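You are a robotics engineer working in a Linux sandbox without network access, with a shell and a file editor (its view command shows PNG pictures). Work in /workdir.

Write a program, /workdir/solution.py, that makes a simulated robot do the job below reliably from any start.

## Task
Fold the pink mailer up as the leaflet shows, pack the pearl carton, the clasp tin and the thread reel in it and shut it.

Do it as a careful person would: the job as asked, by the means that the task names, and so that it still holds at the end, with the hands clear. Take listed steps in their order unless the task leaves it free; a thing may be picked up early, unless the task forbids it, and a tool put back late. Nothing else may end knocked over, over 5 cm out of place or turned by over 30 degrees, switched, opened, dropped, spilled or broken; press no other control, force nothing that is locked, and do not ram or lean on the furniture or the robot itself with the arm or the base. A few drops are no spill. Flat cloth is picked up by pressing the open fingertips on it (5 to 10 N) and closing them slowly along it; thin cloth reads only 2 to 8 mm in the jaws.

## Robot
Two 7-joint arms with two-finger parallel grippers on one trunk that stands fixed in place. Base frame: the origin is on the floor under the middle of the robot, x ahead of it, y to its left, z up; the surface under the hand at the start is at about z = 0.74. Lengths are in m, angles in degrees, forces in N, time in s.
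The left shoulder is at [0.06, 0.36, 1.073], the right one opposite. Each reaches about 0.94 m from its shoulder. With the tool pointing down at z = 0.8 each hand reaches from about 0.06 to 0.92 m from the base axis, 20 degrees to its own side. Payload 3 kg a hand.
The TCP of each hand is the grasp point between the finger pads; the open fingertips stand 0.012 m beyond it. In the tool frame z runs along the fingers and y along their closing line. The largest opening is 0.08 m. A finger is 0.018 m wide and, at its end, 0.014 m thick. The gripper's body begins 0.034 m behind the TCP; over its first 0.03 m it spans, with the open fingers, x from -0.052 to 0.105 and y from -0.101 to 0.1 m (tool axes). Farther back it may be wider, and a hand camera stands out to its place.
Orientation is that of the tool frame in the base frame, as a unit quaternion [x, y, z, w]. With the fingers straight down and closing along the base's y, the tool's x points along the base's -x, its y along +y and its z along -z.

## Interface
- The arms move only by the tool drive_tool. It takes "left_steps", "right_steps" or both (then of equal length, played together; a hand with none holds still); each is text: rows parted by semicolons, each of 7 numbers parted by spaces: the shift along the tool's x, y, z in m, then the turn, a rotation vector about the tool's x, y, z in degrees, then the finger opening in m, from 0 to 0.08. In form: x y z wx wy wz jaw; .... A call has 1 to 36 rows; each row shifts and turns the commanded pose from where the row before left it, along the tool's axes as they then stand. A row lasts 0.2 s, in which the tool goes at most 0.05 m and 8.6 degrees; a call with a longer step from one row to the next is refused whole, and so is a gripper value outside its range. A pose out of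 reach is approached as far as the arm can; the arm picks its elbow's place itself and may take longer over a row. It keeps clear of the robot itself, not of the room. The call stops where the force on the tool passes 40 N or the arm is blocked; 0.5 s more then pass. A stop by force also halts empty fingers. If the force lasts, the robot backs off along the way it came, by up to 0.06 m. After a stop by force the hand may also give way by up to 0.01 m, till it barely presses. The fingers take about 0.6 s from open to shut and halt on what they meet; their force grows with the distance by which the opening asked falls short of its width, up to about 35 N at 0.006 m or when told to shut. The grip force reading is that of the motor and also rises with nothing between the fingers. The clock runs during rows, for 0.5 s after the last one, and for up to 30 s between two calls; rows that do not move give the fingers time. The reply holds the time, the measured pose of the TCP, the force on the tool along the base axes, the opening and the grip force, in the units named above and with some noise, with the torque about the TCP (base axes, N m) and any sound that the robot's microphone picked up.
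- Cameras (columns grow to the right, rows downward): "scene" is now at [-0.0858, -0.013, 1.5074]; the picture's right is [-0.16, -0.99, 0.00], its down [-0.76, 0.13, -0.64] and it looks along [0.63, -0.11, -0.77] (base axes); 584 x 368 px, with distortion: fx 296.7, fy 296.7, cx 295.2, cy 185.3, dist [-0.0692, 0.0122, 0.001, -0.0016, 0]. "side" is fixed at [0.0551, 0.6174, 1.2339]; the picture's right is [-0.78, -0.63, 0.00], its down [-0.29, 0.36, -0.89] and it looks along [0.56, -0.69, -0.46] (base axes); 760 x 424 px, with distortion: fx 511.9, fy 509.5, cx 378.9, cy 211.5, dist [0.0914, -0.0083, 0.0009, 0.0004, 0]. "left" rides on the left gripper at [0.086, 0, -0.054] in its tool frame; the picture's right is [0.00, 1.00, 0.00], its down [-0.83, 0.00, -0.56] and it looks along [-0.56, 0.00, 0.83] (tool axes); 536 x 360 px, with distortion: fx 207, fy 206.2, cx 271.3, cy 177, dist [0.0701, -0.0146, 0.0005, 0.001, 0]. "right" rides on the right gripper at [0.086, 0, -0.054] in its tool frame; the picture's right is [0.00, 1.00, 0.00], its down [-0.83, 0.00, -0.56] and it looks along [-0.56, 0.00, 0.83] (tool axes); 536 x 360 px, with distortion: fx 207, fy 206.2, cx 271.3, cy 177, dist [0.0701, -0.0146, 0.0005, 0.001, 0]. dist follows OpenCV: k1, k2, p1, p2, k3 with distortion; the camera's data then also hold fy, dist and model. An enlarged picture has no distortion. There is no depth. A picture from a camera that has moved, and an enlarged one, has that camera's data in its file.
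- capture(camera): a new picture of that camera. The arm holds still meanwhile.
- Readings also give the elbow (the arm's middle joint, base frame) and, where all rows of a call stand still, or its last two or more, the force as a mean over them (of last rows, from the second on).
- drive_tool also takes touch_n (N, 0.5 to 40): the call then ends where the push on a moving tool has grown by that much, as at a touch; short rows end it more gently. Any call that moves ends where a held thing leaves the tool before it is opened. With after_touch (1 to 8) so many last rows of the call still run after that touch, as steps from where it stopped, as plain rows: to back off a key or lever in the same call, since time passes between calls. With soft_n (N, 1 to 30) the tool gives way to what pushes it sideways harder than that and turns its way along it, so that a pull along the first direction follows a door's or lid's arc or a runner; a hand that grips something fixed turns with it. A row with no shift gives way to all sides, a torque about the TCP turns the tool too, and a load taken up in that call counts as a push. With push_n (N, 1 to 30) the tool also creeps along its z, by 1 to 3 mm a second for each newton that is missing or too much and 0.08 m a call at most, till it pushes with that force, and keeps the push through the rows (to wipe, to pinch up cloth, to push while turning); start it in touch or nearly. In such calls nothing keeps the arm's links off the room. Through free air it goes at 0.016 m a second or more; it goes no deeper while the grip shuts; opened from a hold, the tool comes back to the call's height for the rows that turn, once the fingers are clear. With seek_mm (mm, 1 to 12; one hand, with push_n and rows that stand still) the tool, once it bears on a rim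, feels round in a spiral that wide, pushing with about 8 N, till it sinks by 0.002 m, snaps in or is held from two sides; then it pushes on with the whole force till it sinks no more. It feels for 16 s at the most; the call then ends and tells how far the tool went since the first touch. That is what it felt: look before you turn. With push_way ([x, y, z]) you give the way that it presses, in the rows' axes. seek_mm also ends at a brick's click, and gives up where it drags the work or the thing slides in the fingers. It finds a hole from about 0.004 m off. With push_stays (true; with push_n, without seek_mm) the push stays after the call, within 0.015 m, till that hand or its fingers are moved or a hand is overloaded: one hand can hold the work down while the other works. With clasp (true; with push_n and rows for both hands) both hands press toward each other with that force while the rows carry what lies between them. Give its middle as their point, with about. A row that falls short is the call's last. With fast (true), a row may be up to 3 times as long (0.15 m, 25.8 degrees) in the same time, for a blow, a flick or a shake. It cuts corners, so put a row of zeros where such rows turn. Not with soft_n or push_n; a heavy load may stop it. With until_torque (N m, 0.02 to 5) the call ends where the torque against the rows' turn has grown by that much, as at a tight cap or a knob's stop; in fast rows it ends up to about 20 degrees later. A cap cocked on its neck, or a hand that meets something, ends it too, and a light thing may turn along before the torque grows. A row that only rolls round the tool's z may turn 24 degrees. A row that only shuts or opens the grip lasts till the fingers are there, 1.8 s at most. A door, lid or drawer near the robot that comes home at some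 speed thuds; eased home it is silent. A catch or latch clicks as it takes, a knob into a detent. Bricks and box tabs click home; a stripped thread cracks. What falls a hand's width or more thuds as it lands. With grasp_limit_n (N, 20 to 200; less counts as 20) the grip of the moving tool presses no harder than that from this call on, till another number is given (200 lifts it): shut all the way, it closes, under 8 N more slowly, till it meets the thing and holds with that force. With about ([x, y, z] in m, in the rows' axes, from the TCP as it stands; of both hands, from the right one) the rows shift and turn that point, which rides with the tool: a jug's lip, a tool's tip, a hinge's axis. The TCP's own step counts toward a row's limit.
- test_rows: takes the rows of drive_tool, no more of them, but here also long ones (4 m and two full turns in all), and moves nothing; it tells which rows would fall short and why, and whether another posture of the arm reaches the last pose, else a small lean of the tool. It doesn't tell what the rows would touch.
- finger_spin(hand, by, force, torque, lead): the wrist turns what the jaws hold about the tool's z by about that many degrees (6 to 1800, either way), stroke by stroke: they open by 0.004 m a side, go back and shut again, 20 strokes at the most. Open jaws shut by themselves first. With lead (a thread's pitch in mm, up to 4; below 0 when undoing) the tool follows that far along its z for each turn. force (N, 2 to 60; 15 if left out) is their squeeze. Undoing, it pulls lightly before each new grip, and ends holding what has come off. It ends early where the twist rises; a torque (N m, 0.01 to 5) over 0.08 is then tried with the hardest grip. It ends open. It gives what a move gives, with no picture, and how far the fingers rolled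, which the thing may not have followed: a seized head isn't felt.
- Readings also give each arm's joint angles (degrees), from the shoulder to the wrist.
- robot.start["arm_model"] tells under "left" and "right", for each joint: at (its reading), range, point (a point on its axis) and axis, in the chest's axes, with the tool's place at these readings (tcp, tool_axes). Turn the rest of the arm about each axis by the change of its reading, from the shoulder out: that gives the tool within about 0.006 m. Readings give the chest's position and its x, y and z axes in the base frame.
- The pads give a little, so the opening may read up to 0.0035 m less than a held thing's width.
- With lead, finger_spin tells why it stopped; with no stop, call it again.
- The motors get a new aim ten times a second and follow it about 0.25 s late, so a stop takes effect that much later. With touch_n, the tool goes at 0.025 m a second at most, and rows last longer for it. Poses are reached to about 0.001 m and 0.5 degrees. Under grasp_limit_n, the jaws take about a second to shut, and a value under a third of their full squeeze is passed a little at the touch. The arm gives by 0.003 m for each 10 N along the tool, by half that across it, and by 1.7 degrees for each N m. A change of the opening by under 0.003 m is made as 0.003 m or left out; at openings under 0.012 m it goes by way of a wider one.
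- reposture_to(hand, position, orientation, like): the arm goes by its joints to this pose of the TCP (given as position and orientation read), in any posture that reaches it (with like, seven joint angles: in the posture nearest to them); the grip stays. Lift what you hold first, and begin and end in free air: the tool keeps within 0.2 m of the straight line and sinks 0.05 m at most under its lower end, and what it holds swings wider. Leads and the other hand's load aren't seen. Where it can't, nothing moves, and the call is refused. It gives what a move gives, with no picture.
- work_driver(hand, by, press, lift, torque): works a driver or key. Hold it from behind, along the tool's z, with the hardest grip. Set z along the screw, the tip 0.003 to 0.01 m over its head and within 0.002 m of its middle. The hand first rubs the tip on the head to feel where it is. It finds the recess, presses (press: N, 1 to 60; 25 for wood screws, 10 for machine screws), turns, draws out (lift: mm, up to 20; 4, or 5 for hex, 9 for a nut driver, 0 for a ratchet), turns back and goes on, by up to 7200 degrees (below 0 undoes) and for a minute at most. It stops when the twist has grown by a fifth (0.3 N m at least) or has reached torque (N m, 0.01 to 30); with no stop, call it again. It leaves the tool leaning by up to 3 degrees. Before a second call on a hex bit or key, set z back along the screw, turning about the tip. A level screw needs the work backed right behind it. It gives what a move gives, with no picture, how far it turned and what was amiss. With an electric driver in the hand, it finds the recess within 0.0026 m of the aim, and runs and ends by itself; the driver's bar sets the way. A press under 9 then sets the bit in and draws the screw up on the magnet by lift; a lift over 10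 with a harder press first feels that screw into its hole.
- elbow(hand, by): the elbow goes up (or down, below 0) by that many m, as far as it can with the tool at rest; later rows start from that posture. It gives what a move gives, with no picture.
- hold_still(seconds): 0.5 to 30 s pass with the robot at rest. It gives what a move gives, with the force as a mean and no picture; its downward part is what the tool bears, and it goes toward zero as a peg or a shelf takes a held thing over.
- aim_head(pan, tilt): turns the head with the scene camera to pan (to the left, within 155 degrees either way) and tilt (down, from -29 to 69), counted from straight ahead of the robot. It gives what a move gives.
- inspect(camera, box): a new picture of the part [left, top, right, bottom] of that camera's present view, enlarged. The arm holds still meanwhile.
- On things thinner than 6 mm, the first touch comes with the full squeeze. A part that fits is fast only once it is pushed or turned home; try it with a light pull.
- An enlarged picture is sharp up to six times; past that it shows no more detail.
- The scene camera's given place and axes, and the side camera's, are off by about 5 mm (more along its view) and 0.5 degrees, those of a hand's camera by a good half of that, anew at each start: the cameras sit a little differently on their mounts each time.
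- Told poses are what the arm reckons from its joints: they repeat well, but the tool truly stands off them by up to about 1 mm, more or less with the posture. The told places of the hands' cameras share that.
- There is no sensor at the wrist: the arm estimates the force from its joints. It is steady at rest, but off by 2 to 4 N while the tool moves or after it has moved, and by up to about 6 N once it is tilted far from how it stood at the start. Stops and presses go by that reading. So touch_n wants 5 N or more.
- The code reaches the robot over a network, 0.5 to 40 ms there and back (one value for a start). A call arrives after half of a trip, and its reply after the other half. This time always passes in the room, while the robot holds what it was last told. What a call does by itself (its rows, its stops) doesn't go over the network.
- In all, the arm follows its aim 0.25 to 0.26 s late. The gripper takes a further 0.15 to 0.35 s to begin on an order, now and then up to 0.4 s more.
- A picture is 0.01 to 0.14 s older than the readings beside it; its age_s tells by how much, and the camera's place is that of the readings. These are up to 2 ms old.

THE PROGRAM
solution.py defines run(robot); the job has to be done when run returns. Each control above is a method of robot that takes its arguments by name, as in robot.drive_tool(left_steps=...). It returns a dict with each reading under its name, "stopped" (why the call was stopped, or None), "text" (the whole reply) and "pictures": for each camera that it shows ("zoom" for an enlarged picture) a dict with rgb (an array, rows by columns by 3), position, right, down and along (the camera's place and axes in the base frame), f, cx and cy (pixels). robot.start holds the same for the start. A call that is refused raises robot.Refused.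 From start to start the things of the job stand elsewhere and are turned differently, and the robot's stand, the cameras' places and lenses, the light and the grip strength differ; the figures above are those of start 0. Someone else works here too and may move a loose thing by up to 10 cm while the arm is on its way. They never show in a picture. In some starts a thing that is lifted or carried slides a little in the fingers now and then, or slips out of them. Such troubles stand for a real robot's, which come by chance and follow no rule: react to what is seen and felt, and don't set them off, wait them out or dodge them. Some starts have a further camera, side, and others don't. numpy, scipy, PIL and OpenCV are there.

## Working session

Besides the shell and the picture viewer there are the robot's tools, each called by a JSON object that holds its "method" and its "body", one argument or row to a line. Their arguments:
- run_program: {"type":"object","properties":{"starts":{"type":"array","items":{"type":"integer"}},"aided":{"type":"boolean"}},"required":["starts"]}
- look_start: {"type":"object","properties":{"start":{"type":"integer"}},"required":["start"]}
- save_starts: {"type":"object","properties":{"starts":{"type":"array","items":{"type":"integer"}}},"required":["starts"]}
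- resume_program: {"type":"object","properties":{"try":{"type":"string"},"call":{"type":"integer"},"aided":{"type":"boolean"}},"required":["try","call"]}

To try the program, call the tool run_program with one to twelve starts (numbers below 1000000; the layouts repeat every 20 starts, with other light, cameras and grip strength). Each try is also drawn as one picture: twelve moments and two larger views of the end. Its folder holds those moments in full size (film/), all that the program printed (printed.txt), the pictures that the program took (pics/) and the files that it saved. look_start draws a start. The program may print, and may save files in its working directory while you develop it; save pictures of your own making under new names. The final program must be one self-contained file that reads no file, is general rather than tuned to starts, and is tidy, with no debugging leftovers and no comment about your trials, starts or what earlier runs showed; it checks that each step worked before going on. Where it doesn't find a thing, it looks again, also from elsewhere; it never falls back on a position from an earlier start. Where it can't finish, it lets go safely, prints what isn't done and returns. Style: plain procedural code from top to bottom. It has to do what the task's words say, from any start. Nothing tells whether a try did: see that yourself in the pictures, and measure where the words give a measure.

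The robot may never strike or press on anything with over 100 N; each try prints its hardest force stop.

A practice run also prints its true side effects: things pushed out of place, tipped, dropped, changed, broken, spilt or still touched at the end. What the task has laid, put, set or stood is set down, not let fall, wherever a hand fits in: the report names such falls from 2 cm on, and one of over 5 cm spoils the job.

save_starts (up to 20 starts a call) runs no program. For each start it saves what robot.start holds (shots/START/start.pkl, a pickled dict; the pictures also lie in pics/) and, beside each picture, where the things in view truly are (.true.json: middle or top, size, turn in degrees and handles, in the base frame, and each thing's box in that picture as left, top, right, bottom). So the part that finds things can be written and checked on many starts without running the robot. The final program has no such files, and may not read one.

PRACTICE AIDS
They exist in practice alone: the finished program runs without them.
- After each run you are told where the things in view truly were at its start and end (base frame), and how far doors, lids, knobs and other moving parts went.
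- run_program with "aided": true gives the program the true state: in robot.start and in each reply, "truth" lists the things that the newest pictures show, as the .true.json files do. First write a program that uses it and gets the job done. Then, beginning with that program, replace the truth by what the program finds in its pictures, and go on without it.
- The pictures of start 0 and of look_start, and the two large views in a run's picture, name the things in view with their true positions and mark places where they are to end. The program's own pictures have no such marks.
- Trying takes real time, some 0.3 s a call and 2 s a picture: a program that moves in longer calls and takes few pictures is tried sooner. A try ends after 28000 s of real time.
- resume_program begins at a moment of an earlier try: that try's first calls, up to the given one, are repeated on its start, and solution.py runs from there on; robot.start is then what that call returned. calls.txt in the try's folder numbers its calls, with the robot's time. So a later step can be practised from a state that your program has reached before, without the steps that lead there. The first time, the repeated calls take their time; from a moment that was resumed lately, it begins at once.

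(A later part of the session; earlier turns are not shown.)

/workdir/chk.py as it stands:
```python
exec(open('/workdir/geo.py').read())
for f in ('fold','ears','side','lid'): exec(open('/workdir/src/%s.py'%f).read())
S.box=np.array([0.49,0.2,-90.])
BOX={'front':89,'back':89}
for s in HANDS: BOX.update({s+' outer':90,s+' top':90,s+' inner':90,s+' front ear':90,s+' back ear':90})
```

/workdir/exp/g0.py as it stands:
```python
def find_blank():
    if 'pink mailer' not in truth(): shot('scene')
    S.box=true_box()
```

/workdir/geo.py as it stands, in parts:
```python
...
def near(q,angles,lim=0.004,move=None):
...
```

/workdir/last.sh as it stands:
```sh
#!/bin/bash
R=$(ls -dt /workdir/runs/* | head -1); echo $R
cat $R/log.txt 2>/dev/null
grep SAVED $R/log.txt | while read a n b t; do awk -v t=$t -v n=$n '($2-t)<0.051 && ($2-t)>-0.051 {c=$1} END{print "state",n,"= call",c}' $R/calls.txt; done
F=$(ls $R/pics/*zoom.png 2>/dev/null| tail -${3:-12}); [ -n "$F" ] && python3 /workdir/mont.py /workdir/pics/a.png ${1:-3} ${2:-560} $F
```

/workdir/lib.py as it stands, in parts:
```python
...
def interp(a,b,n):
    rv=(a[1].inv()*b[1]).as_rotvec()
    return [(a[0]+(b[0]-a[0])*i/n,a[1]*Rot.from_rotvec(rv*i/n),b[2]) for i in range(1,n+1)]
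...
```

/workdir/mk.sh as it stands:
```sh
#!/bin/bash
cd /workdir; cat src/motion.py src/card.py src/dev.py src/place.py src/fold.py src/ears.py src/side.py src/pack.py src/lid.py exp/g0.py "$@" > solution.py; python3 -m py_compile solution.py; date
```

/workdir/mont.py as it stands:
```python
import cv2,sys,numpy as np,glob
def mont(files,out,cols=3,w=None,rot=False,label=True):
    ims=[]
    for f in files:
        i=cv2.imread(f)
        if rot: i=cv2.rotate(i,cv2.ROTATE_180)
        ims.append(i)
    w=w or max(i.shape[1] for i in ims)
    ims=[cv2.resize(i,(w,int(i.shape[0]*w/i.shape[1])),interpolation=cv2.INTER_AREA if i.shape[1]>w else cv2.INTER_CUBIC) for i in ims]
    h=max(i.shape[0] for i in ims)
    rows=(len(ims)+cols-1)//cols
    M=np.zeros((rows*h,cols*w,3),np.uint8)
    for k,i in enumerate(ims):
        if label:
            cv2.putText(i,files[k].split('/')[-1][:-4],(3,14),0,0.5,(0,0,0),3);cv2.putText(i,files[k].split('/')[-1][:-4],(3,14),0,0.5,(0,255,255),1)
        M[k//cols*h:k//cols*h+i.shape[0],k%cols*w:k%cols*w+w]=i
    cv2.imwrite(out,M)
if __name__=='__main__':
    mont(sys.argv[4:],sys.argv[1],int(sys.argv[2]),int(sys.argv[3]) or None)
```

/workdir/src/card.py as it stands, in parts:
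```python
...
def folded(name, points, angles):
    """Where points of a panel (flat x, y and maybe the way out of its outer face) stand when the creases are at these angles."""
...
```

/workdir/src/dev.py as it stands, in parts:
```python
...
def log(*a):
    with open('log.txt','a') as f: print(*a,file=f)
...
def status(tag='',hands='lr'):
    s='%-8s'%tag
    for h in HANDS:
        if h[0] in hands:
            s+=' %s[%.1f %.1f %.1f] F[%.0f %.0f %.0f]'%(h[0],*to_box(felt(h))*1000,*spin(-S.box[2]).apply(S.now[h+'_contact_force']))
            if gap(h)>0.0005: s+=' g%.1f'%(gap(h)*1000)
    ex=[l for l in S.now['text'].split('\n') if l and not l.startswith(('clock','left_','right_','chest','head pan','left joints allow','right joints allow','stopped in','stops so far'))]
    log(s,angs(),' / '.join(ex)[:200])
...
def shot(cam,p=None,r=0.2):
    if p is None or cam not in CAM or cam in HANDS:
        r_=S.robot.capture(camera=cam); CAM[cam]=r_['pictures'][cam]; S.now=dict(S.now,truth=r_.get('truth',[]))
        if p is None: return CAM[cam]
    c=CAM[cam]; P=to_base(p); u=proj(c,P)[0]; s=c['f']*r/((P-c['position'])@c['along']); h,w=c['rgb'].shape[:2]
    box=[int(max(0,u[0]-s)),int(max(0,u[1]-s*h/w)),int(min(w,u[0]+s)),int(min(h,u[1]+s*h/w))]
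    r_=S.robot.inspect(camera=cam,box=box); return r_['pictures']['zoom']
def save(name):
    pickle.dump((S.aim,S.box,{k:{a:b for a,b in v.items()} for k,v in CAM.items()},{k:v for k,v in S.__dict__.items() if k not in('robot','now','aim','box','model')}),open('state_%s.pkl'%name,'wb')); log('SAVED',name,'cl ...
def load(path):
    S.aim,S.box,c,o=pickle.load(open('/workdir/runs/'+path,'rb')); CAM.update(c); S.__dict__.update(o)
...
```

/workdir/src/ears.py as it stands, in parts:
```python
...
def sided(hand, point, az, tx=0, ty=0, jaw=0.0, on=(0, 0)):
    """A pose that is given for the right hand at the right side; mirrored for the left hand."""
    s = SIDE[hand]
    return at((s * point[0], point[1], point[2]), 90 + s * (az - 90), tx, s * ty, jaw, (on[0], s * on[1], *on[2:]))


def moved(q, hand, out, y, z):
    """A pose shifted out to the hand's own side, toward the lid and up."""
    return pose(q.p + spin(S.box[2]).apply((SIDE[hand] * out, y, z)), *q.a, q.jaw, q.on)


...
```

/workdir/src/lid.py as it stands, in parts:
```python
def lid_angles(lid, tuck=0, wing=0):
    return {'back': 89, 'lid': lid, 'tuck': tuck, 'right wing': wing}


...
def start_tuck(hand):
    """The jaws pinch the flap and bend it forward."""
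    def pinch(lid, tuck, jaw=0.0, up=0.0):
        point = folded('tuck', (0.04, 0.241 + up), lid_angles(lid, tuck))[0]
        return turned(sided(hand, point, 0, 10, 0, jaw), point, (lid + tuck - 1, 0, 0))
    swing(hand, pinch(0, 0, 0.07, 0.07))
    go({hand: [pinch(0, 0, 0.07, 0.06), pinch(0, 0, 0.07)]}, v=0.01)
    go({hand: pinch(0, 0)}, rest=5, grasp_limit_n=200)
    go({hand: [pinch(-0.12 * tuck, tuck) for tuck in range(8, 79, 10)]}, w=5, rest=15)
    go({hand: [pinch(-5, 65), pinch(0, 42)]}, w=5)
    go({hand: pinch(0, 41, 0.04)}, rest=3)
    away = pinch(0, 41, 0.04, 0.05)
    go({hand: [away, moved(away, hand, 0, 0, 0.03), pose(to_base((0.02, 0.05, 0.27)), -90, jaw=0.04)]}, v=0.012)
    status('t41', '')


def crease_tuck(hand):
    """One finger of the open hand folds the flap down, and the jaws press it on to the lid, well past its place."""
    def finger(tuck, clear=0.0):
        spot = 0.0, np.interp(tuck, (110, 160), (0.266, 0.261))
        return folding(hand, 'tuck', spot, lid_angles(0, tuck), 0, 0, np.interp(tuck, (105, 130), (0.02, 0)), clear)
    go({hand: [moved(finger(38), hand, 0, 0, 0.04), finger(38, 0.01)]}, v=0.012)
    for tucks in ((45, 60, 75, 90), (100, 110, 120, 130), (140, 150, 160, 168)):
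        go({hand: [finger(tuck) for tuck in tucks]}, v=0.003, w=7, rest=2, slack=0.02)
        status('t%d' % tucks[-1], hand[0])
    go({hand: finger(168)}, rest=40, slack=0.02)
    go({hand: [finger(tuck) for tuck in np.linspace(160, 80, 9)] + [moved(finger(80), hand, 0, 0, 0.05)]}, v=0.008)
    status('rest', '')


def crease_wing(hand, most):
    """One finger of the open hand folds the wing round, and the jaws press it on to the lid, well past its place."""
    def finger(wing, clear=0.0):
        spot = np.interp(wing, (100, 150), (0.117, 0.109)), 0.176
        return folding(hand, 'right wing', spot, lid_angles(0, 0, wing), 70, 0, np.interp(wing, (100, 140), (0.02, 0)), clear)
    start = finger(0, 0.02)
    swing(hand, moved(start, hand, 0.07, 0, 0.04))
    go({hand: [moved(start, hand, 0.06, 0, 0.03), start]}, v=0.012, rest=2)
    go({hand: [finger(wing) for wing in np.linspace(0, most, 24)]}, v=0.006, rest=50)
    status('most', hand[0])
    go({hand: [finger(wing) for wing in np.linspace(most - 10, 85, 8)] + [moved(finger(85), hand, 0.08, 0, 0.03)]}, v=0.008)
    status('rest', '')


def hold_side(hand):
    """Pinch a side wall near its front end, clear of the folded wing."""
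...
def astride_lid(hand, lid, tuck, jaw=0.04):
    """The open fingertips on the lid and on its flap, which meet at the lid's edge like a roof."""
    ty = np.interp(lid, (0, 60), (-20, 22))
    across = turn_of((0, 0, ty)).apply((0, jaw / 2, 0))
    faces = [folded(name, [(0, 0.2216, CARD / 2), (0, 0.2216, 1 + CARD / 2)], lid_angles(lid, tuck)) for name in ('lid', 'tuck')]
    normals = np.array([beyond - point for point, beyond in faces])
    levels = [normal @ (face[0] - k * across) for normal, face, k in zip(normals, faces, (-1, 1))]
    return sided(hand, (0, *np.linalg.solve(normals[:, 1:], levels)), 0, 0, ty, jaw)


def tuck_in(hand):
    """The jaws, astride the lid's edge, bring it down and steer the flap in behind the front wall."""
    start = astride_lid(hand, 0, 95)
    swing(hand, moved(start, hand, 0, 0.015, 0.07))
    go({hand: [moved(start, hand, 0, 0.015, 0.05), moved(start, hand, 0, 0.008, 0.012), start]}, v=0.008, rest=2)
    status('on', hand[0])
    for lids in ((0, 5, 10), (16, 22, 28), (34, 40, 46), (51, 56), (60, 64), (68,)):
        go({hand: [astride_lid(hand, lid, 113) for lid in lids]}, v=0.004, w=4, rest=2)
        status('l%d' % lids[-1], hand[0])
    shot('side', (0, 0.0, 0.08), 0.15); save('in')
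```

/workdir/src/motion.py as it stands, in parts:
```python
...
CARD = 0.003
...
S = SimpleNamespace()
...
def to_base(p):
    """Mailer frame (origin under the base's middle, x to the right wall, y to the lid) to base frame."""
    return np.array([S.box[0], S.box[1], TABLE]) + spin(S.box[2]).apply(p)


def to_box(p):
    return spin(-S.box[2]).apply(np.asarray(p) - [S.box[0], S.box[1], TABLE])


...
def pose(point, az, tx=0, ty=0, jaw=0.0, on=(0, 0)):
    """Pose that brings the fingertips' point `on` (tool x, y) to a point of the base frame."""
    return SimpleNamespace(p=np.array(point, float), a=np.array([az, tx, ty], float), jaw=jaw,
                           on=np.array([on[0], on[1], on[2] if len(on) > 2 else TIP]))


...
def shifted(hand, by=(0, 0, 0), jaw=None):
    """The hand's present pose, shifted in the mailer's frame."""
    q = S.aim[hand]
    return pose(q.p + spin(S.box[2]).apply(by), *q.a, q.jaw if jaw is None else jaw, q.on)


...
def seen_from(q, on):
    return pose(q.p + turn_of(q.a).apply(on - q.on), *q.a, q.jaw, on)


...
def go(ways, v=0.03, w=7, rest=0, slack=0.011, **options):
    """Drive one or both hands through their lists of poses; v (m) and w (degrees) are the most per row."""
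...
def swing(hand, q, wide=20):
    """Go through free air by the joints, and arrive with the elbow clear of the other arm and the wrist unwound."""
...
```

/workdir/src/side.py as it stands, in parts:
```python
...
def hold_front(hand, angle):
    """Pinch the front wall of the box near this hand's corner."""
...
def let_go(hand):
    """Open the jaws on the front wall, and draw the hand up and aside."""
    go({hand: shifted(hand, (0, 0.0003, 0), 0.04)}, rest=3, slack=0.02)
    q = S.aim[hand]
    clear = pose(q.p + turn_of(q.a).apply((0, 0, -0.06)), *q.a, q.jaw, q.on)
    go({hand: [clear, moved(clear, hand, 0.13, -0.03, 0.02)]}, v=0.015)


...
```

```bash
cd /workdir && ./last.sh
```

```text
/workdir/runs/078_start0
swing left [ 87. -20. -82. 162.   1.  18. -87.] err [-0.2 -0.1  0.3]
hold     l[-55.5 -54.9 41.8] F[-4 -1 -2] g2.9 BW=89 FW=89 LIW=90 LWT=89 M(-0 -2 2 y0 t0) RWT=88 
swing right [ 18.  33.  34.  89. -12.  57. -38.] err [-0.7  0.5  0.1]
t41      BW=89 FW=89 LIW=90 LWT=89 M(-0 -2 2 y0 t0) RIW=91 RWT=88 TF=42 
t90      r[-0.2 12.3 173.8] F[-0 -2 4] g59.1 BW=90 L=3 LIW=90 LWT=89 M(-0 -2 1 y0 t0) RIW=91 RWT=88 TF=82 
t130     r[-0.1 20.4 149.0] F[-1 -1 5] g31.9 BW=90 L=2 LIW=90 LWT=89 M(-0 -2 2 y0 t0) RIW=91 RWT=88 TF=132 
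t168     r[0.4 41.2 132.9] F[-0 -1 3] g9.7 BW=90 LIW=90 LWT=89 M(0 0 1 y0 t0) RIW=91 RWT=88 TF=170 
rest     BW=90 LIW=90 LWT=89 M(0 4 1 y0 t0) RIW=91 RWT=88 TF=101 
SAVED tuck clock 637.6
swing left [ -5.  -6.   4. 166. -62.  -0.  62.] err [-0.2  0.6 -0. ]
hold     l[-84.1 -30.2 45.9] F[-4 -1 -2] g9.7 BW=90 FW=89 LIW=91 LWT=89 M(1 -0 2 y0 t0) RIW=91 TF=100 
J [-22, 19, 22, 145, -120, 7, 116] [37, 41, 18, 74, -13, 67, -34]
swing right [ -19.   37.   46.  118.   80.   41. -143.] err [-0.4 -0.1  0.6]
most     r[49.6 39.3 124.1] F[2 -2 0] g11.0 FW=89 LIW=92 LWT=89 M(0 1 3 y1 t1) RIW=91 RLW=164 RWT=88 TF=100 
rest     BW=90 FW=90 LIW=92 LWT=89 M(1 -0 2 y0 t0) RLW=98 RWT=88 TF=100 
SAVED wing clock 679.8
swing right [ 25.  25.  29. 121. -52.  36.  93.] err [0.  0.1 0.6]
hold     r[84.8 -30.5 45.9] F[-2 -1 1] g9.7 BW=90 FW=90 LIW=92 LWT=88 M(0 1 2 y0 t0) RIW=92 RLW=98 RWT=88 TF=100 
swing left [ -61.   36.   41.  118.   43.   72. -138.] err [0.  0.  0.6]
most     l[-49.6 39.0 123.6] F[-5 -2 -2] g12.2 FW=90 LIW=92 LLW=163 LWT=88 M(1 1 2 y0 t0) RIW=92 RLW=98 RWT=88 TF=100 
rest     BW=90 FW=90 LLW=97 LWT=88 M(0 1 2 y0 t0) RIW=92 RLW=98 RWT=88 TF=100 
wings    l[-165.6 16.8 154.3] F[-3 -4 -2] g55.5 r[214.6 -80.2 122.3] F[1 -1 2] g39.5 LIW=92 LLW=97 LWT=88 M(0 1 1 y0 t0) RIW=93 RLW=98 RWT=87 TF=100 
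SAVED wings clock 725.0
swing right [ 39.  66.  20.  28.  -3. 101. -41.] err [-0.8 -0.5  0.2]
on       r[0.8 38.4 161.2] F[-0 -0 1] g39.5 BW=90 LIW=92 LLW=97 LWT=88 M(0 0 1 y0 t0) RIW=93 RLW=98 RWT=87 TF=100 
l10      r[1.0 24.6 144.6] F[1 0 1] g39.7 BW=91 FW=90 L=6 LIW=92 LLW=97 LWT=88 M(-0 -2 1 y0 t0) RIW=93 RLW=98 RWT=87 TF=115 
l28      r[0.2 2.2 132.8] F[1 -1 6] g40.3 BW=91 FW=90 L=21 LIW=92 LLW=97 LWT=88 M(-1 -3 1 y0 t0) RIW=93 RLW=98 RWT=87 TF=116 
l46      r[-0.0 -14.4 113.0] F[-1 -1 6] g40.3 BW=91 FW=90 L=41 LIW=92 LLW=97 LWT=88 M(-1 -1 1 y0 t0) RIW=93 RLW=98 RWT=87 TF=116 
l56      r[0.3 -21.1 100.5] F[-1 -1 5] g40.1 BW=91 FW=90 L=51 LIW=92 LLW=97 LWT=88 M(-1 0 1 y0 t0) RIW=93 RLW=98 RWT=87 TF=116 
l64      r[0.6 -24.3 90.2] F[-1 -1 5] g39.9 BW=91 FW=90 L=60 LIW=92 LLW=97 LWT=88 M(-1 0 1 y0 t0) RIW=93 RLW=98 RWT=87 TF=116 
l68      r[0.7 -25.2 85.9] F[-2 -2 4] g40.1 BW=91 FW=90 L=64 LIW=92 LLW=97 LWT=88 M(-1 0 1 y0 t0) RIW=93 RLW=98 RWT=87 TF=116 
SAVED in clock 744.9
state tuck = call 258
state wing = call 269
state wings = call 280
state in = call 290
```

View /workdir/pics/a.png

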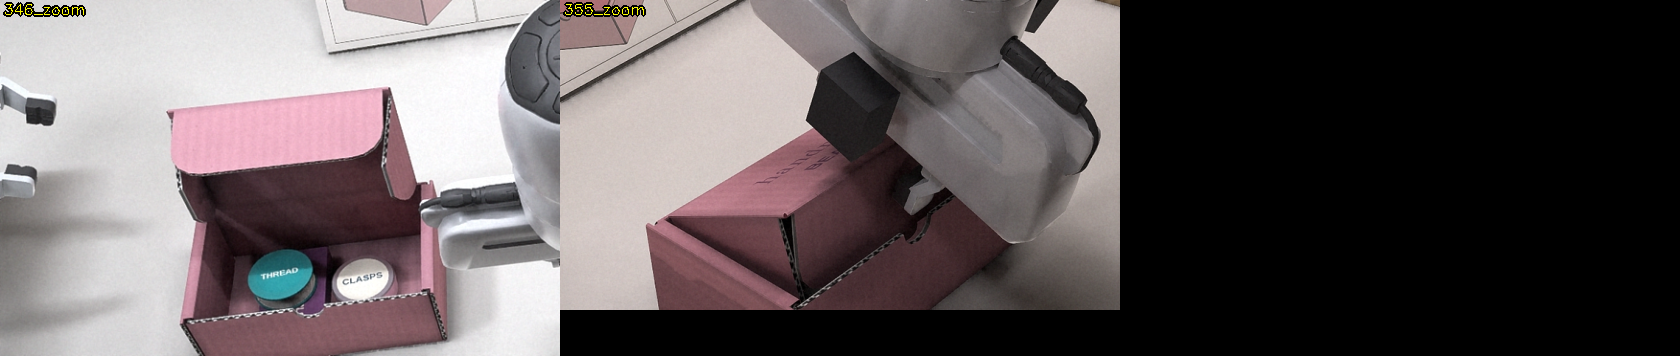

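```bash
cd /workdir && ls runs | tail -3
```

```text
076_start0
077_start0
078_start0
```

```bash
cd /workdir && cat >> src/lid.py <<'E'


def press_lid(hand):
    """The finger on the lid stays there and presses it home, while the other one makes way."""
    def finger(lid, jaw=0.08, ty=8):
        return sided(hand, folded('lid', (0, 0.192, CARD / 2), lid_angles(lid))[0], 0, 0, ty, jaw, (0, -jaw / 2))
    go({hand: [finger(69, jaw, ty) for jaw, ty in zip(np.linspace(0.04, 0.08, 9), np.linspace(22, 8, 9))]}, rest=2)
    status('open', hand[0])
    for lid in (76, 82, 87, 90, 93, 96):
        go({hand: finger(lid)}, v=0.003, rest=2)
        status('l%d' % lid, hand[0])
    shot('side', (0, 0.0, 0.05), 0.15); save('down')
    go({hand: [finger(88), shifted(hand, (0, 0, 0.07))]}, v=0.004, rest=10)
    status('off', hand[0])
E
cat > exp/g8.py <<'E'
def job():
    load('078_start0/state_in.pkl')
    press_lid('right'); shot('side', (0, 0.0, 0.05), 0.15); S.now=S.robot.hold_still(seconds=20); shot('side'); status('end')
E
./mk.sh exp/g8.py
```

```text
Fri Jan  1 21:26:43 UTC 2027
```

{"method": "resume_program", "body": {
  "try": "078_start0",
  "call": 290,
  "aided": true
}}

```text
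start 0: the program ran to its end; ended at 783 s after 12 calls; force stops 0; side effects: none; picture: runs/079_start0/film.png
truly, at the start (base frame, m): pink mailer middle [0.509, 0.07, 0.741], turned -86.0 degrees; pearl carton middle [0.628, -0.228, 0.759], turned -80.0 degrees; pink mailer inside top [0.513, 0.07, 0.743], turned -86.0 degrees; clasp tin middle [0.549, -0.242, 0.758], turned -84.0 degrees; thread reel middle [0.469, -0.242, 0.758], turned -84.0 degrees; beige project board middle [0.549, -0.237, 0.745], turned -84.0 degrees; pink mailer right inner wall middle [0.522, -0.119, 0.741], turned to 0.0 degrees (shut 90.0, open 0.0); pink mailer back wall middle [0.595, 0.075, 0.741], turned to -0.0 degrees (shut 90.0, open 0.0); pink mailer left back ear middle [0.586, 0.184, 0.741], turned to 0.0 degrees (shut 90.0, open 0.0); pink mailer right wall top middle [0.52, -0.085, 0.741], turned to 0.0 degrees (shut 90.0, open 0.0); pink mailer left lid wing middle [0.672, 0.181, 0.741], turned to 0.0 degrees (shut 90.0, open 0.0); pink mailer left outer wall middle [0.501, 0.189, 0.741], turned to -0.0 degrees (shut 90.0, open 0.0); pink mailer lid middle [0.678, 0.081, 0.741], turned to -0.0 degrees (shut 90.0, open 0.0); teal t-shirt middle [0.706, -0.462, 0.776], its own corners (two of the hem, then the upper outer ends) [[0.71, -0.541, 0.745], [0.702, -0.469, 0.745], [0.804, -0.412, 0.745], [0.629, -0.516, 0.745]], the middle of its top edge [0.729, -0.378, 0.749], 20% lying open; pink mailer left wall top middle [0.499, 0.224, 0.741], turned to 0.0 degrees (shut 90.0, open 0.0); pink mailer right front ear middle [0.433, -0.045, 0.741], turned to -0.0 degrees (shut 90.0, open 0.0)
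truly, at the end (base frame, m): pink mailer middle [0.472, 0.201, 0.741], turned -91.0 degrees; pearl carton middle [0.473, 0.227, 0.752], turned 180.0 degrees; pink mailer inside top [0.476, 0.2, 0.743], turned -91.0 degrees; clasp tin middle [0.473, 0.171, 0.751], turned -85.0 degrees; thread reel middle [0.475, 0.231, 0.769], turned -84.0 degrees; pink mailer tuck flap middle [0.422, 0.201, 0.851], turned to 80.9 degrees (shut 90.0, open 0.0); pink mailer lid middle [0.483, 0.2, 0.837], turned to 50.3 degrees (shut 90.0, open 0.0); pink mailer right lid wing middle [0.468, 0.127, 0.819], turned to 98.1 degrees (shut 90.0, open 0.0); pink mailer left lid wing middle [0.47, 0.275, 0.819], turned to 97.1 degrees (shut 90.0, open 0.0); pink mailer front wall middle [0.418, 0.201, 0.773], turned to 90.9 degrees (shut 90.0, open 0.0); pink mailer right wall top middle [0.471, 0.115, 0.805], turned to 86.7 degrees (shut 90.0, open 0.0); pink mailer left wall top middle [0.473, 0.286, 0.805], turned to 87.9 degrees (shut 90.0, open 0.0); pink mailer right inner wall middle [0.471, 0.119, 0.774], turned to 92.6 degrees (shut 90.0, open 0.0); pink mailer back wall middle [0.525, 0.2, 0.773], turned to 91.2 degrees (shut 90.0, open 0.0); pink mailer left inner wall middle [0.473, 0.282, 0.774], turned to 91.5 degrees (shut 90.0, open 0.0); pink mailer right outer wall middle [0.471, 0.112, 0.773], turned to 89.6 degrees (shut 90.0, open 0.0)
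truly, parts that move: pink mailer right inner wall turns from 90 (shut) to 0 (open) degrees: 0 at the start, 0 to 92.6 on the way, 92.6 at the end; pink mailer back wall turns from 90 (shut) to 0 (open) degrees: -0 at the start, -0 to 91.2 on the way, 91.2 at the end; pink mailer left back ear turns from 90 (shut) to 0 (open) degrees: 0 at the start, 0 to 90 on the way, 89.5 at the end; pink mailer right wall top turns from 90 (shut) to 0 (open) degrees: 0 at the start, 0 to 88.2 on the way, 86.7 at the end; pink mailer left lid wing turns from 90 (shut) to 0 (open) degrees: 0 at the start, -0.8 to 162.7 on the way, 97.1 at the end; pink mailer left outer wall turns from 90 (shut) to 0 (open) degrees: -0 at the start, -0 to 90.4 on the way, 89.6 at the end; pink mailer lid turns from 90 (shut) to 0 (open) degrees: -0 at the start, -6.6 to 85.2 on the way, 50.3 at the end; pink mailer left wall top turns from 90 (shut) to 0 (open) degrees: 0 at the start, 0 to 89 on the way, 87.9 at the end
```

```bash
cd /workdir && ./last.sh
```

```text
/workdir/runs/079_start0
open     r[0.8 -14.0 94.4] F[-1 0 2] g80.0 BW=91 FW=90 L=57 LIW=92 LLW=97 LWT=88 M(-1 -20 1 y0 t0) RIW=93 RLW=98 RWT=87 TF=100 
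l76      r[0.5 -17.4 87.1] F[-2 1 3] g80.0 BW=91 FW=90 L=65 LIW=92 LLW=97 LWT=88 M(-1 -21 1 y0 t0) RIW=93 RLW=98 RWT=87 TF=95 
l82      r[0.1 -19.3 80.0] F[-1 -1 3] g80.0 BW=91 FW=90 L=73 LIW=92 LLW=97 LWT=88 M(-1 -21 1 y0 t0) RIW=93 RLW=98 RWT=87 TF=87 
l87      r[0.1 -20.1 73.9] F[-3 -1 5] g80.0 BW=91 FW=90 L=80 LIW=92 LLW=97 LWT=88 M(-1 -21 1 y0 t0) RIW=93 RLW=98 RWT=87 TF=78 
l90      r[-0.0 -20.6 71.5] F[-1 -1 6] g80.0 BW=91 FW=91 L=82 LIW=92 LLW=97 LWT=88 M(-1 -21 1 y0 t0) RIW=93 RLW=98 RWT=87 TF=73 
l93      r[-0.1 -20.7 69.5] F[1 -2 10] g80.0 BW=91 FW=91 L=84 LIW=92 LLW=97 LWT=88 M(-1 -21 1 y0 t0) RIW=93 RLW=98 RWT=87 TF=69 
l96      r[-0.3 -20.6 68.5] F[3 -5 15] g79.8 BW=91 FW=91 L=85 LIW=92 LLW=97 LWT=88 M(-1 -21 1 y0 t0) RIW=93 RLW=98 RWT=87 TF=61 
SAVED down clock 756.3
off      r[1.1 -19.4 129.1] F[0 1 1] g80.0 BW=91 FW=91 L=50 LIW=92 LLW=97 LWT=88 M(-1 -24 1 y-1 t0) RIW=93 RLW=98 RWT=87 TF=81 
end      l[-165.6 15.8 154.4] F[-3 -3 -3] g55.5 r[1.1 -19.4 129.1] F[0 1 1] g80.0 BW=91 FW=91 L=50 LIW=92 LLW=97 LWT=88 M(-1 -24 1 y-1 t0) RIW=93 RLW=98 RWT=87 TF=81 
state down = call 298
```

View /workdir/pics/a.png

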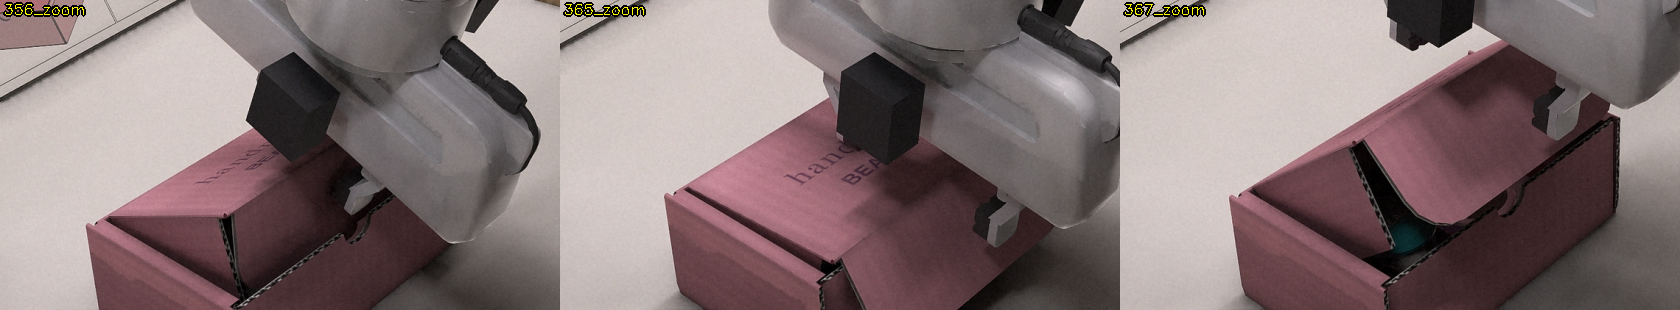

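```bash
cd /workdir && python3 - <<'E'
s=open('src/lid.py').read()
a=s.index('def press_lid')
s=s[:a]+'''def press_lid(hand):
    """The finger on the lid stays there and presses it home, while the hand tilts the other one over the front wall."""
    def finger(lid):
        spot = folded('lid', (0, np.interp(lid, (68, 80), (0.1855, 0.183)), CARD / 2), lid_angles(lid))[0]
        return sided(hand, spot, 0, 0, np.interp(lid, (70, 88), (22, -18)), 0.04, (0, -0.02))
    for lids in ((70, 72, 74), (76, 78, 80), (82, 84, 86), (88, 90), (93,), (96,)):
        go({hand: [finger(lid) for lid in lids]}, v=0.003, w=4, rest=2)
        status('l%d' % lids[-1], hand[0])
    shot('side', (0, 0.0, 0.05), 0.15); save('down')
    go({hand: [finger(88), shifted(hand, (0, 0, 0.07))]}, v=0.004, rest=10)
    status('off', hand[0])
'''
open('src/lid.py','w').write(s)
E
cat > /tmp/a.py <<'E'
exec(open('/workdir/chk.py').read())
np.set_printoptions(precision=0,suppress=True,linewidth=200)
hand='right'
def finger(lid):
        spot = folded('lid', (0, np.interp(lid, (68, 80), (0.1855, 0.183)), CARD / 2), lid_angles(lid))[0]
        return sided(hand, spot, 0, 0, np.interp(lid, (70, 88), (22, -18)), 0.04, (0, -0.02))
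print(to_box(seen_from(astride_lid(hand,68,113),finger(68).on).p)*1000)
for L in (68,72,76,80,84,88,92):
    q=finger(L); print(L,to_box(q.p)*1000,near(q,dict(BOX,lid=L,tuck=104),0.012))
E
python3 /tmp/a.py; ./mk.sh exp/g8.py
```

```text
[-0. -6. 92.]
68 [-0. -7. 93.] Fr:tip7 Li:mid12,tip0 Tu:tip-2,mid8 z90
72 [-0. -8. 88.] Fr:tip7 Li:tip0,mid8 Tu:tip-0,mid7 z95
76 [-0. -9. 83.] Fr:tip10 Li:tip0,mid6 Tu:tip1,mid6 z110
80 [-0. -9. 79.] Li:tip0 Tu:tip0 z124
84 [ -0. -10.  74.] Li:tip-0 Tu:tip2 z107
88 [ -0. -11.  69.] Li:tip-3 Tu:tip10 z88
92 [ -0. -11.  65.] Li:tip-3 z84
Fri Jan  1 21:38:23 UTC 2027
```

{"method": "resume_program", "body": {
  "try": "078_start0",
  "call": 290,
  "aided": true
}}

```text
start 0: the program ran to its end; ended at 782 s after 11 calls; force stops 0; side effects: none; picture: runs/080_start0/film.png
truly, at the start (base frame, m): pink mailer middle [0.509, 0.07, 0.741], turned -86.0 degrees; pearl carton middle [0.628, -0.228, 0.759], turned -80.0 degrees; pink mailer inside top [0.513, 0.07, 0.743], turned -86.0 degrees; clasp tin middle [0.549, -0.242, 0.758], turned -84.0 degrees; thread reel middle [0.469, -0.242, 0.758], turned -84.0 degrees; beige project board middle [0.549, -0.237, 0.745], turned -84.0 degrees; pink mailer right inner wall middle [0.522, -0.119, 0.741], turned to 0.0 degrees (shut 90.0, open 0.0); pink mailer back wall middle [0.595, 0.075, 0.741], turned to -0.0 degrees (shut 90.0, open 0.0); pink mailer left back ear middle [0.586, 0.184, 0.741], turned to 0.0 degrees (shut 90.0, open 0.0); pink mailer right wall top middle [0.52, -0.085, 0.741], turned to 0.0 degrees (shut 90.0, open 0.0); pink mailer left lid wing middle [0.672, 0.181, 0.741], turned to 0.0 degrees (shut 90.0, open 0.0); pink mailer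 left outer wall middle [0.501, 0.189, 0.741], turned to -0.0 degrees (shut 90.0, open 0.0); pink mailer lid middle [0.678, 0.081, 0.741], turned to -0.0 degrees (shut 90.0, open 0.0); teal t-shirt middle [0.706, -0.462, 0.776], its own corners (two of the hem, then the upper outer ends) [[0.71, -0.541, 0.745], [0.702, -0.469, 0.745], [0.804, -0.412, 0.745], [0.629, -0.516, 0.745]], the middle of its top edge [0.729, -0.378, 0.749], 20% lying open; pink mailer left wall top middle [0.499, 0.224, 0.741], turned to 0.0 degrees (shut 90.0, open 0.0); pink mailer right front ear middle [0.433, -0.045, 0.741], turned to -0.0 degrees (shut 90.0, open 0.0)
truly, at the end (base frame, m): pink mailer middle [0.497, 0.201, 0.741], turned -90.0 degrees; thread reel middle [0.496, 0.231, 0.769], turned -83.0 degrees; pink mailer lid middle [0.501, 0.201, 0.826], turned to 64.9 degrees (shut 90.0, open 0.0); pink mailer tuck flap middle [0.449, 0.201, 0.819], turned to 105.1 degrees (shut 90.0, open 0.0); pink mailer right lid wing middle [0.492, 0.127, 0.805], turned to 98.0 degrees (shut 90.0, open 0.0); pink mailer left lid wing middle [0.492, 0.275, 0.805], turned to 97.1 degrees (shut 90.0, open 0.0); pink mailer front wall middle [0.442, 0.2, 0.773], turned to 89.4 degrees (shut 90.0, open 0.0); pink mailer right wall top middle [0.497, 0.115, 0.805], turned to 86.7 degrees (shut 90.0, open 0.0); pink mailer left wall top middle [0.496, 0.286, 0.805], turned to 87.9 degrees (shut 90.0, open 0.0); pink mailer back wall middle [0.55, 0.201, 0.773], turned to 91.2 degrees (shut 90.0, open 0.0); pink mailer right inner wall middle [0.497, 0.119, 0.774], turned to 92.6 degrees (shut 90.0, open 0.0); pink mailer right front ear middle [0.466, 0.115, 0.772], turned to 89.5 degrees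 (shut 90.0, open 0.0); pink mailer left inner wall middle [0.496, 0.282, 0.774], turned to 91.5 degrees (shut 90.0, open 0.0); pink mailer left front ear middle [0.466, 0.286, 0.772], turned to 89.5 degrees (shut 90.0, open 0.0); pink mailer right outer wall middle [0.497, 0.112, 0.773], turned to 89.6 degrees (shut 90.0, open 0.0); pink mailer left outer wall middle [0.496, 0.289, 0.773], turned to 89.6 degrees (shut 90.0, open 0.0)
truly, parts that move: pink mailer right inner wall turns from 90 (shut) to 0 (open) degrees: 0 at the start, 0 to 92.6 on the way, 92.6 at the end; pink mailer back wall turns from 90 (shut) to 0 (open) degrees: -0 at the start, -0 to 91.2 on the way, 91.2 at the end; pink mailer left back ear turns from 90 (shut) to 0 (open) degrees: 0 at the start, 0 to 0 on the way, 0 at the end; pink mailer right wall top turns from 90 (shut) to 0 (open) degrees: 0 at the start, 0 to 86.7 on the way, 86.7 at the end; pink mailer left lid wing turns from 90 (shut) to 0 (open) degrees: 0 at the start, 0 to 97.2 on the way, 97.1 at the end; pink mailer left outer wall turns from 90 (shut) to 0 (open) degrees: -0 at the start, -0 to 89.6 on the way, 89.6 at the end; pink mailer lid turns from 90 (shut) to 0 (open) degrees: -0 at the start, -0 to 91.5 on the way, 64.9 at the end; pink mailer left wall top turns from 90 (shut) to 0 (open) degrees: 0 at the start, 0 to 87.9 on the way, 87.9 at the end
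```

```bash
cd /workdir && ./last.sh
```

```text
/workdir/runs/080_start0
l74      r[-0.2 -9.4 86.8] F[-1 -2 3] g39.7 BW=91 FW=90 L=70 LIW=92 LLW=97 LWT=88 M(-2 0 1 y0 t0) RIW=93 RLW=98 RWT=87 TF=110 
l80      r[0.0 -9.8 79.0] F[-1 -2 2] g39.9 BW=91 FW=90 L=77 LIW=92 LLW=97 LWT=88 M(-1 2 1 y0 t0) RIW=93 RLW=98 RWT=87 TF=102 
l86      r[0.0 -11.1 72.4] F[-0 -1 2] g39.5 BW=91 FW=90 L=85 LIW=92 LLW=97 LWT=88 M(-1 1 1 y0 t0) RIW=93 RLW=98 RWT=87 TF=99 
l90      r[0.0 -11.7 67.4] F[-0 -0 2] g39.5 BW=91 FW=89 L=91 LIW=92 LLW=97 LWT=88 M(-1 1 1 y0 t0) RIW=93 RLW=98 RWT=87 TF=98 
l93      r[0.2 -11.2 66.7] F[2 -2 7] g39.1 BW=91 FW=89 L=92 LIW=92 LLW=97 LWT=88 M(-1 1 1 y0 t0) RIW=93 RLW=98 RWT=87 TF=98 
l96      r[-0.2 -10.6 65.9] F[2 -4 12] g38.8 BW=91 FW=89 L=92 LIW=92 LLW=97 LWT=88 M(-1 1 1 y0 t0) RIW=93 RLW=98 RWT=87 TF=98 
SAVED down clock 755.2
off      r[0.4 -11.7 130.0] F[0 -0 -0] g39.5 BW=91 FW=89 L=65 LIW=92 LLW=97 LWT=88 M(-1 1 1 y0 t0) RIW=93 RLW=98 RWT=87 TF=105 
end      l[-165.7 15.8 154.4] F[-4 -4 -3] g55.5 r[0.4 -11.7 130.0] F[0 -0 -0] g39.5 BW=91 FW=89 L=65 LIW=92 LLW=97 LWT=88 M(-1 1 1 y0 t0) RIW=93 RLW=98 RWT=87 TF=105 
state down = call 297
```

View /workdir/pics/a.png

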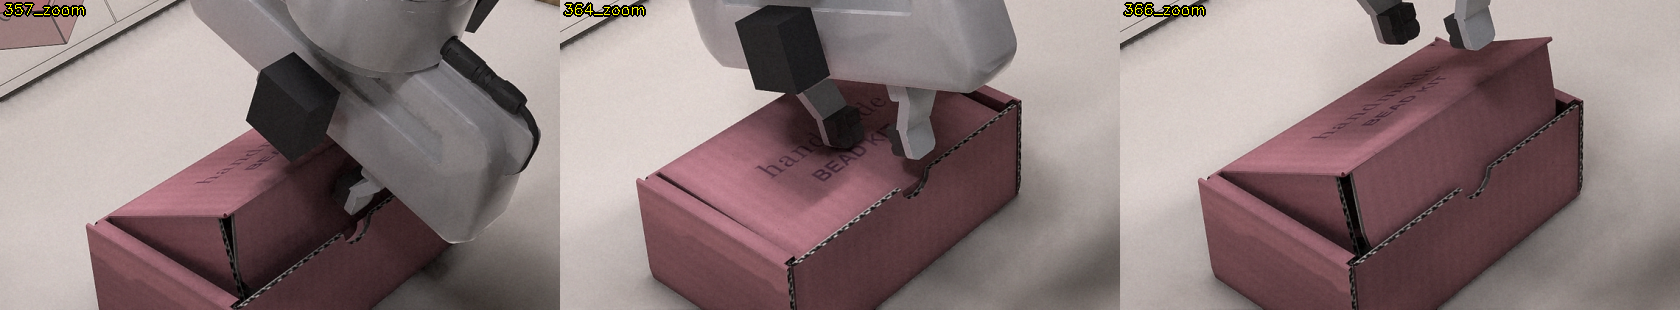

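```bash
cd /workdir && ls pics | head -50; ls runs | head -5; ls runs/00[0-3]*/pics | head -30
```

```text
a.png
b.png
m1.png
m2.png
002_start0
003_start0
004_start0
005_start0
006_start0
runs/002_start0/pics:
000_left.json
000_left.png
000_right.json
000_right.png
000_scene.json
000_scene.png
000_side.json
000_side.png
003_zoom.json
003_zoom.png
004_zoom.json
004_zoom.png
005_zoom.json
005_zoom.png
006_zoom.json
006_zoom.png
007_zoom.json
007_zoom.png
008_zoom.json
008_zoom.png
009_zoom.json
009_zoom.png
010_zoom.json
010_zoom.png
011_zoom.json
011_zoom.png
012_zoom.json
012_zoom.png
015_left.json
```

```bash
cd /workdir && python3 - <<'E'
s=open('src/lid.py').read()
a=s.index('def crease_tuck'); b=s.index('def crease_wing')
s=s[:a]+s[b:]
s=s.replace("go({hand: [away, moved(away, hand, 0, 0, 0.03), pose(to_base((0.02, 0.05, 0.27)), -90, jaw=0.04)]}, v=0.012)","go({hand: [away, moved(away, hand, 0.05, 0, 0.03), sided(hand, (0.18, 0.02, 0.25), 0, 30, 10, 0.04)]}, v=0.02)")
s=s.replace("ty = np.interp(lid, (0, 60), (-20, 22))","ty = np.interp(lid, (0, 10, 60), (-10, -10, 22))")
a=s.index('def tuck_in'); b=s.index('def press_lid')
s=s[:a]+'''def tuck_in(hand):
    """One finger folds the flap down; then the jaws, astride the lid's edge, steer it in behind the front wall."""
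    def finger(tuck, up=0.0):
        return sided(hand, folded('tuck', (0, 0.2616, CARD / 2), lid_angles(0, tuck))[0] + (0, 0, up), 0, 0, -10, 0.04, (0, 0.02))
    swing(hand, finger(40, 0.06))
    go({hand: [finger(40, 0.05), finger(40, 0.01)]}, v=0.01, rest=2)
    for tucks in ((40, 55, 70, 85), (95, 105)):
        go({hand: [finger(tuck) for tuck in tucks]}, v=0.005)
        status('t%d' % tucks[-1], hand[0])
    for lids in ((3, 10), (16, 22, 28), (34, 40, 46), (51, 56), (60, 64), (68,)):
        go({hand: [astride_lid(hand, lid, 113) for lid in lids]}, v=0.004, w=4)
        status('l%d' % lids[-1], hand[0])
    save('in')


'''+s[b:]
open('src/lid.py','w').write(s)
E
cat > exp/g8.py <<'E'
def job():
    load('076_start0/state_packed.pkl')
    hold_front('left',88.5); start_tuck('right'); crease_wing('right',163); let_go('left'); save('wing')
    hold_side('right'); crease_wing('left',163); let_go('right'); status('wings'); find_blank(); save('wings')
    tuck_in('right'); press_lid('right'); shot('side', (0, 0.0, 0.05), 0.15); S.now=S.robot.hold_still(seconds=20); shot('side'); status('end','')
E
./mk.sh exp/g8.py
```

```text
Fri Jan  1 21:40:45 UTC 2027
```

{"method": "resume_program", "body": {
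  "try": "076_start0",
  "call": 237,
  "aided": true
}}

```text
start 0: the program ran to its end; ended at 694 s after 38 calls; force stops 0; side effects: mailer lid is still touched; picture: runs/081_start0/film.png
truly, at the start (base frame, m): pink mailer middle [0.509, 0.07, 0.741], turned -86.0 degrees; pearl carton middle [0.628, -0.228, 0.759], turned -80.0 degrees; pink mailer inside top [0.513, 0.07, 0.743], turned -86.0 degrees; clasp tin middle [0.549, -0.242, 0.758], turned -84.0 degrees; thread reel middle [0.469, -0.242, 0.758], turned -84.0 degrees; beige project board middle [0.549, -0.237, 0.745], turned -84.0 degrees; pink mailer right inner wall middle [0.522, -0.119, 0.741], turned to 0.0 degrees (shut 90.0, open 0.0); pink mailer back wall middle [0.595, 0.075, 0.741], turned to -0.0 degrees (shut 90.0, open 0.0); pink mailer left back ear middle [0.586, 0.184, 0.741], turned to 0.0 degrees (shut 90.0, open 0.0); pink mailer right wall top middle [0.52, -0.085, 0.741], turned to 0.0 degrees (shut 90.0, open 0.0); pink mailer left lid wing middle [0.672, 0.181, 0.741], turned to 0.0 degrees (shut 90.0, open 0.0); pink mailer left outer wall middle [0.501, 0.189, 0.741], turned to -0.0 degrees (shut 90.0, open 0.0); pink mailer lid middle [0.678, 0.081, 0.741], turned to -0.0 degrees (shut 90.0, open 0.0); teal t-shirt middle [0.706, -0.462, 0.776], its own corners (two of the hem, then the upper outer ends) [[0.71, -0.541, 0.745], [0.702, -0.469, 0.745], [0.804, -0.412, 0.745], [0.629, -0.516, 0.745]], the middle of its top edge [0.729, -0.378, 0.749], 20% lying open; pink mailer left wall top middle [0.499, 0.224, 0.741], turned to 0.0 degrees (shut 90.0, open 0.0); pink mailer right front ear middle [0.433, -0.045, 0.741], turned to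 -0.0 degrees (shut 90.0, open 0.0)
truly, at the end (base frame, m): pink mailer middle [0.506, 0.21, 0.742], turned -79.0 degrees; pearl carton middle [0.502, 0.235, 0.752], turned -169.0 degrees; pink mailer inside top [0.51, 0.21, 0.743], turned -79.0 degrees; clasp tin middle [0.512, 0.183, 0.752], turned -74.0 degrees; thread reel middle [0.502, 0.24, 0.77], turned -73.0 degrees; pink mailer tuck flap middle [0.523, 0.213, 0.927], turned to 38.5 degrees (shut 90.0, open 0.0); pink mailer lid middle [0.55, 0.218, 0.856], turned to 7.3 degrees (shut 90.0, open 0.0); pink mailer right lid wing middle [0.542, 0.14, 0.853], turned to 95.7 degrees (shut 90.0, open 0.0); pink mailer left lid wing middle [0.514, 0.287, 0.853], turned to 97.8 degrees (shut 90.0, open 0.0); pink mailer left wall top middle [0.49, 0.294, 0.805], turned to 89.0 degrees (shut 90.0, open 0.0); pink mailer right wall top middle [0.521, 0.126, 0.805], turned to 86.8 degrees (shut 90.0, open 0.0); pink mailer back wall middle [0.558, 0.22, 0.773], turned to 91.0 degrees (shut 90.0, open 0.0); pink mailer left outer wall middle [0.489, 0.297, 0.773], turned to 89.6 degrees (shut 90.0, open 0.0); pink mailer left inner wall middle [0.491, 0.29, 0.774], turned to 90.3 degrees (shut 90.0, open 0.0); pink mailer right inner wall middle [0.521, 0.13, 0.774], turned to 92.5 degrees (shut 90.0, open 0.0); pink mailer right outer wall middle [0.522, 0.123, 0.773], turned to 89.6 degrees (shut 90.0, open 0.0)
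truly, parts that move: pink mailer right inner wall turns from 90 (shut) to 0 (open) degrees: 0 at the start, 0 to 92.5 on the way, 92.5 at the end; pink mailer back wall turns from 90 (shut) to 0 (open) degrees: -0 at the start, -0 to 91 on the way, 91 at the end; pink mailer left back ear turns from 90 (shut) to 0 (open) degrees: 0 at the start, 0 to 89.5 on the way, 89.5 at the end; pink mailer right wall top turns from 90 (shut) to 0 (open) degrees: 0 at the start, 0 to 88.2 on the way, 86.8 at the end; pink mailer left lid wing turns from 90 (shut) to 0 (open) degrees: 0 at the start, -0.8 to 163.8 on the way, 97.8 at the end; pink mailer left outer wall turns from 90 (shut) to 0 (open) degrees: -0 at the start, -0 to 89.6 on the way, 89.6 at the end; pink mailer lid turns from 90 (shut) to 0 (open) degrees: -0 at the start, -6.7 to 7.3 on the way, 7.3 at the end; pink mailer left wall top turns from 90 (shut) to 0 (open) degrees: 0 at the start, 0 to 89 on the way, 89 at the end
```

```bash
cd /workdir && ./last.sh | sed 's/[LR]IW=9[0-3] //g; s/[LR]WT=8[7-9] //g'
```

```text
/workdir/runs/081_start0
swing left [ 87. -20. -82. 162.   1.  18. -87.] err [-0.2 -0.1  0.3]
hold     l[-55.5 -54.9 41.8] F[-4 -1 -2] g2.9 BW=89 FW=89 M(-0 -2 2 y0 t0) 
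swing right [ 18.  33.  34.  89. -12.  57. -38.] err [-0.7  0.5  0.1]
t41      BW=89 FW=89 M(-0 -2 2 y0 t0) 
swing right [ -19.   37.   46.  119.   81.   40. -143.] err [0.  0.3 0.1]
most     r[49.1 38.9 123.8] F[0 -2 0] g11.8 FW=89 M(-1 -1 2 y1 t0) RLW=164 TF=41 
rest     BW=90 FW=89 M(-0 -2 2 y0 t0) RLW=98 
SAVED wing clock 639.3
swing right [ 23.  25.  32. 121. -54.  36.  95.] err [-0.   0.5 -0.6]
hold     r[84.7 -30.5 45.6] F[-1 -2 1] g9.7 BW=90 FW=89 M(-0 -2 2 y0 t0) RLW=98 TF=41 
swing left [ -63.   36.   42.  118.   42.   72. -138.] err [0.  0.4 0. ]
most     l[-49.8 39.0 123.5] F[-4 -3 -4] g11.0 FW=89 LLW=164 M(-0 -1 3 y0 t1) RLW=98 TF=41 
rest     BW=90 FW=89 LLW=98 M(-0 -2 2 y0 t0) RLW=96 
wings    l[-166.1 17.0 154.6] F[-3 -3 -2] g55.5 r[214.3 -80.7 121.7] F[-2 -1 0] g39.5 LLW=98 M(-0 -2 1 y0 t0) RLW=96 TF=41 
SAVED wings clock 683.8
swing right [ 33.  48.  25.  58. -11.  83. -37.] err [-0.4 -0.6 -0.1]
t85      r[-0.5 17.8 179.6] F[-1 -0 6] g39.7 BW=90 L=7 LLW=98 M(-10 18 1 y11 t0) RLW=96 TF=41 
PROBE every row is in reach [ 32.  49.  24.  70. -12.  70. -35.]
TROUBLE the right hand fell short ['job:815', 'tuck_in:789', 'go:338', 'go:148']
abort    l[-165.9 18.5 155.0] F[-3 -4 -0] g55.5 r[-1.2 19.6 173.2] F[3 -2 23] g39.0 BW=91 L=7 LLW=98 M(-10 17 2 y11 t0) RLW=96 TF=38 
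J [-65, 32, 44, 126, 45, 70, -142] [32, 49, 24, 70, -12, 70, -35]
state wing = call 257
state wings = call 268
```

```bash
cd /workdir && python3 - <<'E'
s=open('src/lid.py').read()
s=s.replace("""    swing(hand, finger(40, 0.06))
    go({hand: [finger(40, 0.05), finger(40, 0.01)]}, v=0.01, rest=2)
""","""    swing(hand, moved(finger(40), hand, 0.2, 0, 0.04))
    go({hand: [finger(40, 0.04), finger(40, 0.01)]}, v=0.02, rest=2)
    status('over', hand[0])
""")
open('src/lid.py','w').write(s)
s=open('last.sh').read()
s=s.replace("cat $R/log.txt 2>/dev/null","sed 's/[LR]IW=9[0-3] //g; s/[LR]WT=8[7-9] //g' $R/log.txt 2>/dev/null")
open('last.sh','w').write(s)
E
cat > exp/g8.py <<'E'
def job():
    load('081_start0/state_wings.pkl')
    tuck_in('right'); press_lid('right'); shot('side', (0, 0.0, 0.05), 0.15); S.now=S.robot.hold_still(seconds=20); shot('side'); status('end','')
E
./mk.sh exp/g8.py
```

```text
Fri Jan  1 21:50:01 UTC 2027
```

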